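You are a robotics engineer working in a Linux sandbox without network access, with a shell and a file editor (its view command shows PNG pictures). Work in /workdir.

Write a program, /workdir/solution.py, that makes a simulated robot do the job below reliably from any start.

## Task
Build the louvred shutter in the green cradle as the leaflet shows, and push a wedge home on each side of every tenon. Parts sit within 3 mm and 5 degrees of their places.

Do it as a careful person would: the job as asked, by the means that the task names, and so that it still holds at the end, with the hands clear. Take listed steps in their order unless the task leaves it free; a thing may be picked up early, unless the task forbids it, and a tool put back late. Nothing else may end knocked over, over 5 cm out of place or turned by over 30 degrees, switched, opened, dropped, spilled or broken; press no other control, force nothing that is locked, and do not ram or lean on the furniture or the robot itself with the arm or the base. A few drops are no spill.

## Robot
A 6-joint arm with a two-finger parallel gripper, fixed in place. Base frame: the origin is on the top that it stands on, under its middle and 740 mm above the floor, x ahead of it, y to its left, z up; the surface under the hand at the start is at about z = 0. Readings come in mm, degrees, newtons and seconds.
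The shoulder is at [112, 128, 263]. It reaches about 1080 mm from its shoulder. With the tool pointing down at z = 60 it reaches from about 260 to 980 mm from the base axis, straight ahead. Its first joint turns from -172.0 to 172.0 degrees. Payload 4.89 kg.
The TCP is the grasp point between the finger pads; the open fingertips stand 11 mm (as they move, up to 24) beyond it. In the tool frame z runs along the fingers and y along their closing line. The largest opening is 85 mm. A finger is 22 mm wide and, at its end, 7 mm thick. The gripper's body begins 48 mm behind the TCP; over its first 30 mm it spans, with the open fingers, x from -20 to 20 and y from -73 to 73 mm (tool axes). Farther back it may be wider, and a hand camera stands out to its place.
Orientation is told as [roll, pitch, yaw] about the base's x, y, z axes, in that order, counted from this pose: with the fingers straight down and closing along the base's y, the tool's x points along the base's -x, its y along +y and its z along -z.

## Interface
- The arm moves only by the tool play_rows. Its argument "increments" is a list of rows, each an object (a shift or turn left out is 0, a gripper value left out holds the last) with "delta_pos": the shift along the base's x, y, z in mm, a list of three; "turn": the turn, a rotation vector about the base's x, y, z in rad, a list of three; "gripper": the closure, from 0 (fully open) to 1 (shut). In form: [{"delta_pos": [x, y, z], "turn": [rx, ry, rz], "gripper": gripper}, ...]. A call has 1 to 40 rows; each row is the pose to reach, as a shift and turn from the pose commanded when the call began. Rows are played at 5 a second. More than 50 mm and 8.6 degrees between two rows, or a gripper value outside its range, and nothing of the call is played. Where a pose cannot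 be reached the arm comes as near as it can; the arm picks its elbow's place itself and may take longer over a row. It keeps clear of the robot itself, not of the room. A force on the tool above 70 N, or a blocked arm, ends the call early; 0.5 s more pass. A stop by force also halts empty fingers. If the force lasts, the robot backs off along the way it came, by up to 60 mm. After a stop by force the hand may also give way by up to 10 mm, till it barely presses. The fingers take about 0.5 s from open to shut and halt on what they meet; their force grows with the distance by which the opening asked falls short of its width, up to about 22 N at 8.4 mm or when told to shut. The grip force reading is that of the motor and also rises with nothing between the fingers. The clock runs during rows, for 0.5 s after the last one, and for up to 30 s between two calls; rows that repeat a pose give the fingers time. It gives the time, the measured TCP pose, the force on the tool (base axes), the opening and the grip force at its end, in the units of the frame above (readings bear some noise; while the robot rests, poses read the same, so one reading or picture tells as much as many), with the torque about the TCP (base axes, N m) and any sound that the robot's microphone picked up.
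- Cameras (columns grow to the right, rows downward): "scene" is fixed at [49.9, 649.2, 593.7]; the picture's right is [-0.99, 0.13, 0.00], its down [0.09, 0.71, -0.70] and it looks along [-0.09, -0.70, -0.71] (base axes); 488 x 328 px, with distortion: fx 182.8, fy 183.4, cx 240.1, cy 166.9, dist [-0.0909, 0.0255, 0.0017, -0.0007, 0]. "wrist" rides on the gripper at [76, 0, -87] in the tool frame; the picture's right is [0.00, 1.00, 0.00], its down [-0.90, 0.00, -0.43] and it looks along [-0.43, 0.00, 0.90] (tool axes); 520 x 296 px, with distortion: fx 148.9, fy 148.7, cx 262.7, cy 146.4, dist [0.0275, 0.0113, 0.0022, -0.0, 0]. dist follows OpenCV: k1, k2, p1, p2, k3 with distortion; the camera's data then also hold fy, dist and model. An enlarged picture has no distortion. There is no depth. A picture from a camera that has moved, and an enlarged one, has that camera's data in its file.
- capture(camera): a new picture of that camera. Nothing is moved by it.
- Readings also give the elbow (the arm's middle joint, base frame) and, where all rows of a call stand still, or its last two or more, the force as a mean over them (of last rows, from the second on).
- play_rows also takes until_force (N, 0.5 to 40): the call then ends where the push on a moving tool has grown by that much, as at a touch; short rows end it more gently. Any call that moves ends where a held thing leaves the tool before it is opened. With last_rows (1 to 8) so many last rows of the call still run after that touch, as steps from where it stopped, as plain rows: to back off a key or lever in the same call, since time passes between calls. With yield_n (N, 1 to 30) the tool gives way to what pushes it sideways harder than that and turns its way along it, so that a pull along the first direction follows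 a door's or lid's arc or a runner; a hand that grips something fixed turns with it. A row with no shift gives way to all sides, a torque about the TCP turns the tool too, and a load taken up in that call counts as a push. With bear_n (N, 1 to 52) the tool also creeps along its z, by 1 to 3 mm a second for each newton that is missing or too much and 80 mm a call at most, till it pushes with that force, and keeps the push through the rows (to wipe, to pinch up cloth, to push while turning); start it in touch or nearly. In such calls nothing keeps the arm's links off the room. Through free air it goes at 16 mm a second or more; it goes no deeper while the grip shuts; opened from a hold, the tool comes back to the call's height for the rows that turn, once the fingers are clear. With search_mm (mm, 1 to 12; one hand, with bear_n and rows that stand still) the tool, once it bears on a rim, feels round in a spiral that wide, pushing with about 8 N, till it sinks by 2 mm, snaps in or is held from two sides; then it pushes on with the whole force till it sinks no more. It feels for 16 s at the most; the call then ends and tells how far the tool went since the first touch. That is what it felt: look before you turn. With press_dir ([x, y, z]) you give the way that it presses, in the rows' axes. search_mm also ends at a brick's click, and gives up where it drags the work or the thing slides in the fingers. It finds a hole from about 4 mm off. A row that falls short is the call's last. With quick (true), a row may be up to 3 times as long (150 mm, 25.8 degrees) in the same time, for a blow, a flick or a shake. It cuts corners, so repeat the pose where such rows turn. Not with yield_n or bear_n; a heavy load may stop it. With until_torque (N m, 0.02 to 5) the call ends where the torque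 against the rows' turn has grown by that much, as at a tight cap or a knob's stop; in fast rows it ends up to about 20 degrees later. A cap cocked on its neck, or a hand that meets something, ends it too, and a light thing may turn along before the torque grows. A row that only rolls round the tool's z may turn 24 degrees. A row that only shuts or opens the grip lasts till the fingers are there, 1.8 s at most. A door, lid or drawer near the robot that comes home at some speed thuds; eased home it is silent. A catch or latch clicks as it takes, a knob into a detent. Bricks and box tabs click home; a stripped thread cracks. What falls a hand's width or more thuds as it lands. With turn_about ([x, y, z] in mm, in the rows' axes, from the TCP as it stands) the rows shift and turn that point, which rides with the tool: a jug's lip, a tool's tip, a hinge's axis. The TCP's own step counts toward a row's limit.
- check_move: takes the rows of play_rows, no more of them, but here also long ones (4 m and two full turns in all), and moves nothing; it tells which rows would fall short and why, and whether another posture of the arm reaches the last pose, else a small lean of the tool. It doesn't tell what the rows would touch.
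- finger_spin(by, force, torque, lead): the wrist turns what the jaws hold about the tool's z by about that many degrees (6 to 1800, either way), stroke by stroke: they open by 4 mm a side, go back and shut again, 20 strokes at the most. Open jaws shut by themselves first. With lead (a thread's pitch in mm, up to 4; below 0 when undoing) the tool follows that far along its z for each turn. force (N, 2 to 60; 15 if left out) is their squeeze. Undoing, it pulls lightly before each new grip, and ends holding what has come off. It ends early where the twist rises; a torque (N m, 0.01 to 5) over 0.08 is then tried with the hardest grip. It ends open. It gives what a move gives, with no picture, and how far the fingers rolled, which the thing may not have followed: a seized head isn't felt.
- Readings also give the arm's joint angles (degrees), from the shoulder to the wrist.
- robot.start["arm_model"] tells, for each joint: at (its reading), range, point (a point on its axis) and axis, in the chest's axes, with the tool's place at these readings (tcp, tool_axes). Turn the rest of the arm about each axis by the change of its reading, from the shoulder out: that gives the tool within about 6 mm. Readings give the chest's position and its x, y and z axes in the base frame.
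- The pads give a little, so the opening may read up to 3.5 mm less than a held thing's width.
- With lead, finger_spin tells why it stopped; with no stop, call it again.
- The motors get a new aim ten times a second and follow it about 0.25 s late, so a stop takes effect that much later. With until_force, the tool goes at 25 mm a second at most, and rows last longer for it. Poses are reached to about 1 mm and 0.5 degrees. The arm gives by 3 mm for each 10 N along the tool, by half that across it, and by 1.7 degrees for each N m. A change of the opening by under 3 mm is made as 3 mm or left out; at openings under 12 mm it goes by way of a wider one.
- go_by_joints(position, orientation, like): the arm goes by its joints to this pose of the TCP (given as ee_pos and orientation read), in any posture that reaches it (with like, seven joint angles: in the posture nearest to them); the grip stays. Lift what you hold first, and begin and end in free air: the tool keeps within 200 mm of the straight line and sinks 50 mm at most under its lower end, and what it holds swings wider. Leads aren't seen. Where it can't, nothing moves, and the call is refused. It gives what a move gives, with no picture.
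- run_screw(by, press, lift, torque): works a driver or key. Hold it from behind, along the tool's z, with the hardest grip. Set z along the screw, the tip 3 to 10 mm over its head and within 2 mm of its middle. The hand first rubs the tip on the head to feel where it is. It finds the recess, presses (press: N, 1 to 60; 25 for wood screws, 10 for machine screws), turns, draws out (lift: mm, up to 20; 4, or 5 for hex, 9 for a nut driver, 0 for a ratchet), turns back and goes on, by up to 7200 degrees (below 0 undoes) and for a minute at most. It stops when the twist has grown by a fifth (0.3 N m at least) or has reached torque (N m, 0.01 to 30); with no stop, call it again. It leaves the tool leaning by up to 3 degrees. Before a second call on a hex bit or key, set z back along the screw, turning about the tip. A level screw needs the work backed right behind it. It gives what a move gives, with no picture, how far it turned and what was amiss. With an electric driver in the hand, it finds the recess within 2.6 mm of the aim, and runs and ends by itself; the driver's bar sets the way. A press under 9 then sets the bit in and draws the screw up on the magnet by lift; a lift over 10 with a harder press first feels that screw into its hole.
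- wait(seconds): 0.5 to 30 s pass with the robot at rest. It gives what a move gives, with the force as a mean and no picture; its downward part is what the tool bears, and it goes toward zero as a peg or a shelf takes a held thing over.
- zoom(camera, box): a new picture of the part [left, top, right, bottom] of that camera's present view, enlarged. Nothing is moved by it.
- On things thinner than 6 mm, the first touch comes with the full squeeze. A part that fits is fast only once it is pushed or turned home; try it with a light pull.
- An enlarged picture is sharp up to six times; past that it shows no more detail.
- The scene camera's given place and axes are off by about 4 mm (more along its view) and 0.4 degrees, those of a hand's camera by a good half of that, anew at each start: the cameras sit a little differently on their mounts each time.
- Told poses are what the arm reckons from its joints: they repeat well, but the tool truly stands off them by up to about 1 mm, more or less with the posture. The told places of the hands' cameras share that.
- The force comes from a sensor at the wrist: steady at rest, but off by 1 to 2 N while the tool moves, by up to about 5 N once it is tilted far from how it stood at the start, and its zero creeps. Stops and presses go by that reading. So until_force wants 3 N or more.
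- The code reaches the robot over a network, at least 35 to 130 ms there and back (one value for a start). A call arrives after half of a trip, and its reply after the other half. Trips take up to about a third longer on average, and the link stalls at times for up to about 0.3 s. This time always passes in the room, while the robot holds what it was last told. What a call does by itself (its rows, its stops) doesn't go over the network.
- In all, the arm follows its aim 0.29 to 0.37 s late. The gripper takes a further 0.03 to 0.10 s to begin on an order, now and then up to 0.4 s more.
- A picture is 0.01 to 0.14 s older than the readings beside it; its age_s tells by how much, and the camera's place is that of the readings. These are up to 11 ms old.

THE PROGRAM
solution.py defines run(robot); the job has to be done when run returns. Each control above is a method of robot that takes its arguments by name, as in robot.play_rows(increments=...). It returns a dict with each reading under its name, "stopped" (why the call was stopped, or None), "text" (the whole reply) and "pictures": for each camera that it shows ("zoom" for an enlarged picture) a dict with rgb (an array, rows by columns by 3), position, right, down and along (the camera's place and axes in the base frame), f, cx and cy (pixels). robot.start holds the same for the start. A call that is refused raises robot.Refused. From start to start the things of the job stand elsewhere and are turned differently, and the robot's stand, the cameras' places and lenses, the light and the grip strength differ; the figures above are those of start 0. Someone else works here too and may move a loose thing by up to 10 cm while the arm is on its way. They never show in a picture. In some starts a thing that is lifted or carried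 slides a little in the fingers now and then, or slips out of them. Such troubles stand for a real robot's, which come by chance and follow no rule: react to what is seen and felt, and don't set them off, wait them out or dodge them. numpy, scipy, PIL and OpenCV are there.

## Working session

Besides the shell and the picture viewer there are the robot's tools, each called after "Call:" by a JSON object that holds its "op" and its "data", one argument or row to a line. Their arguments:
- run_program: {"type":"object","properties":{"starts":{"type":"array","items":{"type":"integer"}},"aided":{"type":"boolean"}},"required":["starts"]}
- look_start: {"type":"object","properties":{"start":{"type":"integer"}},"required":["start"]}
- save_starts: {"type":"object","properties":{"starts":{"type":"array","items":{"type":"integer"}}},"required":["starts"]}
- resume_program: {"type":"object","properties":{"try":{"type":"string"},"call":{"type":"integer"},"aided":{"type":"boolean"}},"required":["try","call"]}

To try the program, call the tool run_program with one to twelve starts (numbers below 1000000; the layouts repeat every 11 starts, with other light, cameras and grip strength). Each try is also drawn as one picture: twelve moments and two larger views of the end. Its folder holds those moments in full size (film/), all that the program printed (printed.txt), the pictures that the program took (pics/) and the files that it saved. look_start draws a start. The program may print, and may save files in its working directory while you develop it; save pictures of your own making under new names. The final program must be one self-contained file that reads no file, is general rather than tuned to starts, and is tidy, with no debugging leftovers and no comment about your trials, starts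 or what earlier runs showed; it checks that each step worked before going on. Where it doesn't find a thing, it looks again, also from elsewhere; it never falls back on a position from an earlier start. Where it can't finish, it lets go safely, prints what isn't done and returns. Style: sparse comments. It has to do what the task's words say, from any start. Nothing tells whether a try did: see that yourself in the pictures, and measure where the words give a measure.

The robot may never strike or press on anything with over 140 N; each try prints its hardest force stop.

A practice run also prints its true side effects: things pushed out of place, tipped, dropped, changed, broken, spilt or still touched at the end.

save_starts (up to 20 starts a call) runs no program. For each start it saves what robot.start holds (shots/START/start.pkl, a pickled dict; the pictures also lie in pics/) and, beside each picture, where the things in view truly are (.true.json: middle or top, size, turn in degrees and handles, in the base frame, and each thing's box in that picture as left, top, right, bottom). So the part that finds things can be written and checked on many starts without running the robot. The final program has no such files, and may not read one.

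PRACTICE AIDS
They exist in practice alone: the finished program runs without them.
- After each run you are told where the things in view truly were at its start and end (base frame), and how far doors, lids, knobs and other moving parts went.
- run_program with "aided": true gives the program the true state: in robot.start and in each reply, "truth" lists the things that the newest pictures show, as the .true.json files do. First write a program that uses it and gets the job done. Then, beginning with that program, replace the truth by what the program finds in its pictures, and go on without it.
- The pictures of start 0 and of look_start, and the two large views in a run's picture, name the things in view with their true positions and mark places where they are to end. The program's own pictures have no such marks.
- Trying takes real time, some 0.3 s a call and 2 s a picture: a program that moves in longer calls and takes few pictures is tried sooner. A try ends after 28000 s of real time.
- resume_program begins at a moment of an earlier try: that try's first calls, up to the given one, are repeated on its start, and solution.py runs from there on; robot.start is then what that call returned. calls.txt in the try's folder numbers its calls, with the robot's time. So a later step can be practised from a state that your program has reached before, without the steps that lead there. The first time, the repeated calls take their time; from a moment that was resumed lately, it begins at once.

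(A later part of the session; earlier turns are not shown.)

```bash
cd /workdir; cat dev/e_plan.py dev/f_hand.py
```

```text
# ---------------------------------------------------------------- moving clear of things

TABLE = Boxes.spans((-1500, 1500, -1500, 1500, -60, 0))
# Space that is left to the room, in the cradle's frame: the walls, the shelf and its brackets.
ROOM = Boxes.spans((-1200, 1200, 385, 700, 0, 1500), (-1200, 1200, 165, 700, 585, 1200),
                   (-1200, 1200, 355, 700, 450, 585), (-900, -650, -900, 700, 0, 1500), (650, 900, -900, 700, 0, 1500))
MARGIN = 22.0


class Thing:
    def __init__(self, name, shape, T):
        self.name, self.shape, self.T = name, shape, T
        self.sure, self.seat = True, None

    @property
    def solid(self):
        return self.shape.solid.at(self.T)

    @property
    def place(self):
        return self.T[:3, 3]


class Pilot:
    """Knows what stands where and finds free ways for the arm."""

    def __init__(self, arm):
        self.arm = arm
        self.things, self.room, self.unseen = [], Boxes(), Boxes()
        self.held, self.grip = None, None

    def bulk(self, *but):
        return Boxes.join(t.solid for t in self.things if t not in but and t is not self.held)

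    def obstacles(self, *but):
        return self.bulk(*but) + self.room + self.unseen + TABLE

    def load(self):
        return self.held.shape.solid.at(self.grip) if self.held else Boxes()

    @staticmethod
    def slack(q, hand, obstacles):
        """How far the arm and the hand (boxes in the tool's frame) keep off the obstacles."""
        if q is None:
            return -np.inf
        T, links = arm_frames(q)
        hand = hand.at(T)
        if not self_clear(q, links, hand):
            return -np.inf
        return min(hand.gap(obstacles, MARGIN), links[1:].gap(obstacles, MARGIN + 8) - 8)

    def route(self, goal, width):
        """Joint angles along a free way to the goal, or None."""
        hand, obstacles = hand_boxes(width) + self.load(), self.obstacles()
        start, ends = self.arm.aim, [joints_for(self.arm.aim), joints_for(goal)]
        if ends[0] is None:
            ends[0] = self.arm.q
        gaps = [self.slack(q, hand, obstacles) for q in ends]
        if gaps[1] < 1:
            return None

        def free(a, b):
            steps = int(np.abs((b - a) * (1, 1, 1, 0.5, 0.5, 0.25)).max() / 1.5) + 1
            for k in sorted(range(1, steps + 1), key=lambda k: -(k & -k)):
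                q = a + (b - a) * k / steps
                p = arm_frames(q)[0][:3, 3]
                near = [norm(p - T[:3, 3]) for T in (start, goal)]
                need = min(MARGIN - 1, *(gap - 1 + 0.12 * max(0, d - 25) for gap, d in zip(gaps, near)))
                if self.slack(q, hand, obstacles) < (need if np.isfinite(need) or near[0] < 60 else 1):
                    return False
            return True

        def raised(T, height):
            inward = unit((SHOULDER - T[:3, 3]) * (1, 1, 0))
            for pull in (0, 0.3, 0.7, -0.4):
                q = joints_for(shifted(T, max(0, height - T[2, 3]) * (Z + pull * inward)))
                if self.slack(q, hand, obstacles) > -np.inf:
                    return q

        def ways():
            yield ends
            for height in range(90, 420, 40):
                yield [ends[0], raised(start, height), raised(goal, height), ends[1]]
            random, detours = np.random.default_rng(1), []
            lifts = [[raised(T, T[2, 3] + rise) for rise in (0, 50, 120)] for T in (start, goal)]
            for _ in range(400):
                a, b = (options[random.integers(3)] for options in lifts)
                if a is not None and b is not None:
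                    via = a + (b - a) * random.uniform(0.1, 0.9, 6) + random.normal(size=6) * (12, 12, 12, 12, 8, 15)
                    way = [ends[0], a, np.clip(via, JOINT_LOW + 2, JOINT_HIGH - 2), b, ends[1]]
                    if arm_frames(way[2])[0][2, 3] < 480:
                        detours.append(way)
            yield from sorted(detours, key=lambda way: np.linalg.norm(np.diff(way, axis=0), axis=1).sum())

        for way in ways():
            if all(q is not None for q in way) and all(free(a, b) for a, b in zip(way, way[1:])):
                return way
        return None

    def travel(self, goal, opening=None):
        """Goes to the goal through free air, starting and ending softly."""
        arm = self.arm
        way = self.route(goal, arm.width if opening is None else max(arm.width, opening))
        if way is None:
            raise Trouble("no free way")
        fine = [way[0]] + [a + (b - a) * k / 24 for a, b in zip(way, way[1:]) for k in range(1, 25)]
        poses = [arm_frames(q)[0] for q in fine]
        rows = np.cumsum([1e-6] + [max(np.array(apart(A, B)) / (46, 8)) + 1e-6 for A, B in zip(poses, poses[1:])])
        count = int(np.ceil(rows[-1] + 1.5))
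        pace = np.minimum(1.0, 0.2 + 0.45 * np.minimum(np.arange(count) + 0.5, np.arange(count)[::-1]))
        marks = np.cumsum(pace) / pace.sum() * rows[-1]
        path = [arm_frames([np.interp(m, rows, joint) for joint in np.transpose(fine)])[0] for m in marks[:-1]]
        if not arm.play(path + [goal], opening):
            raise Trouble("the way was cut short")

    def viewpoints(self, points, distance, direction=-Z, but=(), yaws=range(0, 360, 15)):
        """Tool poses from which the camera sees the points from about that direction, best first."""
        points = np.reshape(points, (-1, 3))
        middle = (points.min(0) + points.max(0)) / 2
        hand, obstacles, bulk = hand_boxes(self.arm.width) + self.load(), self.obstacles(), self.bulk(*but)
        options = []
        for yaw, pitch, roll in itertools.product(yaws, (0, 12, -14, 26, -28, 40), (0, 16, -16)):
            R = tool_turn(yaw, pitch, roll)
            axes = R @ LENS[:3, :3]
            local = unit(direction) @ axes
            flat = np.clip(local[:2] / max(local[2], 0.1), (-0.4, -0.55), (0.4, -0.22))
            ray = axes @ unit([*flat, 1])
            T = pose(middle - distance * ray - R @ LENS[:3, 3], R)
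            q = joints_for(T)
            if q is not None:
                turn = np.abs(q - self.arm.q).max()
                options.append((angle(ray, direction) + 0.12 * (abs(pitch) + abs(roll)) + 0.08 * turn, T, q))
        options.sort(key=lambda option: option[0])
        ranked = []
        for cost, T, q in options:
            if len(ranked) > 2 and cost > ranked[2][0]:
                break
            if self.slack(q, hand, obstacles) < MARGIN - 4:
                continue
            camera = T @ LENS
            local = apply(inv(camera), points)
            hidden = (bulk + hand.grown(3).at(T) + STAND + arm_frames(q)[1][:2]).hide(camera[:3, 3], points, 3.0)
            hidden |= (np.abs(local[:, :2]) > local[:, 2:] * (1.5, 0.85)).any(1)
            ranked = sorted(ranked + [(cost + 90 * hidden.mean(), T)], key=lambda option: option[0])
        return [T for _, T in ranked[:4]]

    def face(self, points, distance, direction=-Z, but=(), **limits):
        """Goes where the points can be seen."""
        for stretch in (1.0, 1.3, 0.8, 1.7):
            for T in self.viewpoints(points, distance * stretch, direction, but, **limits):
                if self.route(T, self.arm.width) is not None:
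                    return self.travel(T)
        raise Trouble("no place to look from")

    def look(self, points, distance, direction=-Z, but=(), **limits):
        self.face(points, distance, direction, but, **limits)
        return self.arm.picture(points)

    def scan(self, frame, hx, hy, distance, slants):
        """Pictures of the four quarters of an area, from each of the slants (in the area's axes)."""
        quarters = [apply(frame, np.vstack([ring(hx / 2, hy / 2, z) for z in (0, 50)]) + middle)
                    for middle in ring(hx / 2, hy / 2, 0)]
        pictures = []
        for x, y in slants:
            try:
                self.face(quarters, distance, frame[:3, :3] @ vec(x, y, -1), self.things)
            except Trouble:
                continue
            pictures += [self.arm.picture(points, 1.05) for points in quarters]
        return pictures


# ---------------------------------------------------------------- picking and fitting parts


class Seat:
    """Where a part goes: its pose on the first of the marks, and how far it sinks below the rim on its way."""

    def __init__(self, marks, local, depth=0, push=0, hover=(0, 0, 0)):
        self.marks, self.base = marks, marks[0] if marks else None
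        self.local, self.depth, self.push, self.hover = local, depth, push, vec(*hover)

    @property
    def T(self):
        return self.base.T @ self.local if self.base else self.local

    def both_ways(self):
        return [self, Seat(self.marks, self.local @ level(0, 0, 0, 180), self.depth, self.push, self.hover)]


class Lost(Trouble):
    """A part is not where it was thought to be."""


class Fitter(Pilot):
    NUDGES = [(0, 0), (0, 0), (0, 0.9), (0, -0.9), (0.9, 0), (-0.9, 0), (0.8, 1.6), (-0.8, -1.6), (-1.6, 0.8), (1.6, -0.8)]

    def room_at(self, T, widths, obstacles, way):
        """The least slack of the hand at a pose and on the way out of it."""
        least = MARGIN
        for d in way:
            q = joints_for(shifted(T, d))
            for width in widths if not norm(d) else widths[:1]:
                least = min(least, self.slack(q, hand_boxes(width), obstacles))
                if least < 0.5:
                    return least
        return least

    def holds_of(self, part):
        """The grasps that can take the part as it lies: (cost, its pose, grasp, opening)."""
        obstacles, found = self.obstacles(part), []
        for turn, grasp in itertools.product(part.shape.turns, part.shape.grasps):
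            T = part.T @ turn @ grasp.pick
            if T[2, 2] > -0.58 or abs((part.T @ grasp.tool)[2, 1]) > 0.3 or joints_for(T) is None:
                continue
            for gap in (18, 9):
                way = [0 * Z, -15 * T[:3, 2], -45 * T[:3, 2], 30 * Z]
                room = self.room_at(T, (grasp.width + gap, grasp.width), obstacles, way)
                if room >= 0.5:
                    found.append((grasp.cost + 18 - gap + 3 * max(0, 5 - room), part.T @ turn, grasp, grasp.width + gap))
                    break
        return sorted(found, key=lambda hold: hold[0])

    def choose(self, part, seats, holds):
        """The best hold that also serves one of the seats: (cost, hold, seat), or None."""
        obstacles, bulk, best = self.obstacles(part), self.bulk(part), (np.inf, None, None)
        for hold in holds:
            cost, T, grasp, _ = hold
            for rank, seat in enumerate(seats):
                if cost + rank / 4 >= best[0]:
                    break
                tool = seat.T @ grasp.tool
                q = joints_for(tool)
                if q is None or tool[2, 2] > -0.58 or abs(tool[2, 1]) > 0.1:
                    continue
                way = [0 * Z, 20 * Z, (seat.depth + 30) * Z, -40 * tool[:3, 2]]
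                room = self.room_at(tool, (grasp.width + 9, grasp.width), obstacles, way)
                if room < 0.5:
                    continue
                low = part.shape.solid.at(seat.T).corners().reshape(-1, 3)
                low = low[low[:, 2] < low[:, 2].min() + 1] + (seat.depth + 4) * Z
                hidden = bulk.hide((tool @ LENS)[:3, 3] + (seat.depth + 4) * Z, low).mean()
                twist = abs(q[5] - joints_for(T @ grasp.pick)[5])
                total = cost + rank / 4 + 3 * max(0, 6 - room) + 25 * hidden + twist / 40
                if total < best[0]:
                    best = total, hold, seat
        return best if best[1] else None

    def line(self, goal, step, opening=None, **options):
        return self.arm.play(between(self.arm.aim, goal, step, 3), opening, **options)

    def check_hold(self):
        if abs(self.arm.width - self.grasp.width) > 3.5 or self.arm.squeeze < 8:
            part, self.held = self.held, None
            part.T, part.sure = self.arm.T @ self.grip, False
            raise Lost(f"the {part.name} is not in the fingers")

    def pick(self, part, hold):
        arm = self.arm
        _, part.T, grasp, opening = hold
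        tool = part.T @ grasp.pick
        self.travel(shifted(tool, -45 * tool[:3, 2]), opening)
        picture = arm.picture(part.solid.corners(), 1.3)
        fit = Fit(part.shape, part.T, [picture], resting(part.T, 2.5, 3, 0.1, 0.6), self.bulk(part))
        say('pre', part.name, fm(inv(part.T) @ fit.T), round(fit.support, 2), fit.count)
        if fit.support < 0.45:
            part.sure = False
            raise Lost(f"the {part.name} is not where it was")
        part.T = fit.T
        tool = part.T @ grasp.pick
        self.line(shifted(tool, -38 * tool[:3, 2]), 10)
        if not self.line(tool, 4, until_force=7):
            left = (tool[:3, 3] - arm.T[:3, 3]) @ tool[:3, 2]
            self.line(shifted(arm.T, Z if left < 2.5 else -45 * tool[:3, 2]), 10)
            if left >= 2.5:
                part.sure = False
                raise Lost(f"the fingers met something at the {part.name}")
        self.st('down')
        arm.play([arm.aim] * 4, 0)
        self.st('shut')
        self.held, self.grasp = part, grasp
        off = inv(tool) @ arm.T
        self.grip = inv(grasp.tool @ pose(off[:3, 3] * (1, 0, 1)))
        self.check_hold()
        self.line(shifted(arm.aim, 20 * Z), 4, until_force=14)
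        self.st('lift')
        self.line(shifted(arm.aim, 25 * Z), 12)
        self.check_hold()

    def sight(self, seat, goal, doubt=1.0):
        """Finds the held part and its base in one picture; gives the part's goal as that picture has it."""
        arm, part = self.arm, self.held
        self.check_hold()
        corners = part.shape.solid.at(arm.T @ self.grip).corners().reshape(-1, 3)
        mouth = apply(seat.T, part.shape.foot + seat.depth * Z + ring(30, 24, 0))
        picture = arm.picture(np.vstack([corners, mouth]))
        T, bulk = picture.tool @ self.grip, self.bulk()
        pads = T @ self.grasp.pads
        fit = Fit(part.shape, T, [picture], freedom(pads, (1.5, 1, 0), (0.5, 2, 0.8)), bulk)
        slid = Fit(part.shape, T, [picture], freedom(pads, (4, 1, 4), (0.5, 5, 0.8)), bulk)
        say('  held', fm(inv(pads) @ fit.T @ inv(T) @ pads), round(fit.support, 2), fit.count, 'slid', fm(inv(pads) @ slid.T @ inv(T) @ pads), round(slid.support, 2))
        if part.shape is not WEDGE and slid.support - fit.support > 0.07 - 0.035 * min(2, abs(slid.T[2, 3] - T[2, 3]) - 0.5):
            fit = slid
        self.grip, part.T = inv(picture.tool) @ fit.T, fit.T
        if not seat.base:
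            return goal
        marks, frame = Shape(), goal @ inv(seat.local)
        for thing in seat.marks:
            marks.include(thing.shape, inv(seat.base.T) @ thing.T)
        fit = Fit(marks, frame, [picture], resting(goal, doubt, 0.2 * doubt), self.bulk(*seat.marks) + part.solid, doubt >= 1)
        say('  base', fm(inv(seat.T) @ fit.T @ seat.local), round(fit.support, 2), fit.count, fit.doubt)
        return fit.T @ seat.local if fit.support > 0.5 and fit.count > 15 else goal

    def servo(self, goal):
        """Brings the held part's foot to the goal. The joints stick, so each try takes a short run-up."""
        arm, foot = self.arm, self.held.shape.foot
        tool = goal @ inv(self.grip)
        side = unit(cross(Z, tool[:3, 3] - SHOULDER))
        for k in range(5):
            arm.play([shifted(tool, 2 * (-1) ** k * side + 3 * Z)] * 2 + [tool])
            miss = apply(goal, foot) - apply(arm.T @ self.grip, foot)
            say('  servo', miss, round(apart(arm.T, tool)[1], 2))
            if norm(miss[:2]) < 0.3 + 0.05 * k and abs(miss[2]) < 1 or arm.force[2] > 3.5:
                break
            arm.aim = shifted(arm.aim, -miss * (0.5 if norm(miss) < 1.2 else 0.9))

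    def height_over(self, goal):
        foot = self.held.shape.foot
        return (apply(self.arm.T @ self.grip, foot) - apply(goal, foot))[2]

    def insert(self, seat):
        """Lines the held part up by sight and lowers it by feel; where it meets the rim, it tries anew."""
        arm, part = self.arm, self.held
        hover = shifted(seat.T, (seat.depth + 30) * Z + seat.hover)
        self.travel(hover @ inv(self.grip))
        for k, nudge in enumerate(self.NUDGES):
            if k == 0 or part.shape is WEDGE:
                self.line(hover @ inv(self.grip), 12)
                goal = self.sight(seat, seat.T)
                if seat.hover[2]:
                    self.servo(shifted(goal, (seat.depth + 24 + seat.hover[2]) * Z))
                self.line(shifted(goal, (seat.depth + 6) * Z) @ inv(self.grip), 5, until_force=4)
            if part.shape is not WEDGE:
                goal = self.sight(seat, goal, 0.4)
            if self.height_over(goal) < seat.depth + 8 and not arm.stopped or k:
                self.servo(shifted(goal @ pose((*nudge, 0)), (seat.depth + 3) * Z))
                self.line(shifted(arm.aim, -9 * Z), 1.2, until_force=4)
            above = self.height_over(goal) - seat.depth
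            self.st('rim', above)
            if above < -4 and self.press_in(seat, goal):
                part.T = seat.T
                return
            if -4 < above < 9 and part.shape is not UPPER:
                # The foot stands on the rim, which tells how far the part has slid in the fingers.
                self.grip = self.grip @ pose((0, 0, np.clip(above, -1, 0.5) - above))
            self.line(shifted(arm.T, max(4, seat.depth + 5 - self.height_over(goal)) * Z), 3)
        raise Trouble(f"the {part.name} does not go in")

    def press_in(self, seat, goal):
        arm = self.arm
        self.line(shifted(arm.aim, -self.height_over(goal) * Z), 2, until_force=6)
        self.st('in', self.height_over(goal))
        if not seat.push:
            return True
        for _ in range(16):
            if arm.force[2] > seat.push or self.height_over(goal) < -4:
                break
            self.line(shifted(arm.aim, -np.clip((seat.push - arm.force[2]) / 3, 2, 5) * Z), 1.3)
            self.st('in', self.height_over(goal))
        return self.height_over(goal) < 4.5

    def set_down(self, seat):
        arm, part = self.arm, self.held
        self.travel(shifted(seat.T, 30 * Z) @ inv(self.grip))
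        self.sight(seat, seat.T)
        self.line(shifted(seat.T, 5 * Z) @ inv(self.grip), 5, until_force=5)
        self.line(shifted(arm.aim, -12 * Z), 1, until_force=4)
        self.st('set', self.height_over(seat.T))
        part.T = arm.T @ self.grip
        part.T = pose(part.place * (1, 1, 0) + seat.T[2, 3] * Z, seat.T[:3, :3])

    def release(self):
        arm = self.arm
        self.line(shifted(arm.aim, ((arm.T[:3, 3] - arm.aim[:3, 3])[2] + 0.3) * Z), 2)
        self.st('ease')
        arm.play([arm.aim] * 3, self.grasp.width + 9)
        self.held = None
        self.line(shifted(arm.aim, -16 * arm.aim[:3, 2]), 5)
        self.line(shifted(arm.aim, -24 * arm.aim[:3, 2] + 15 * Z), 15)
```

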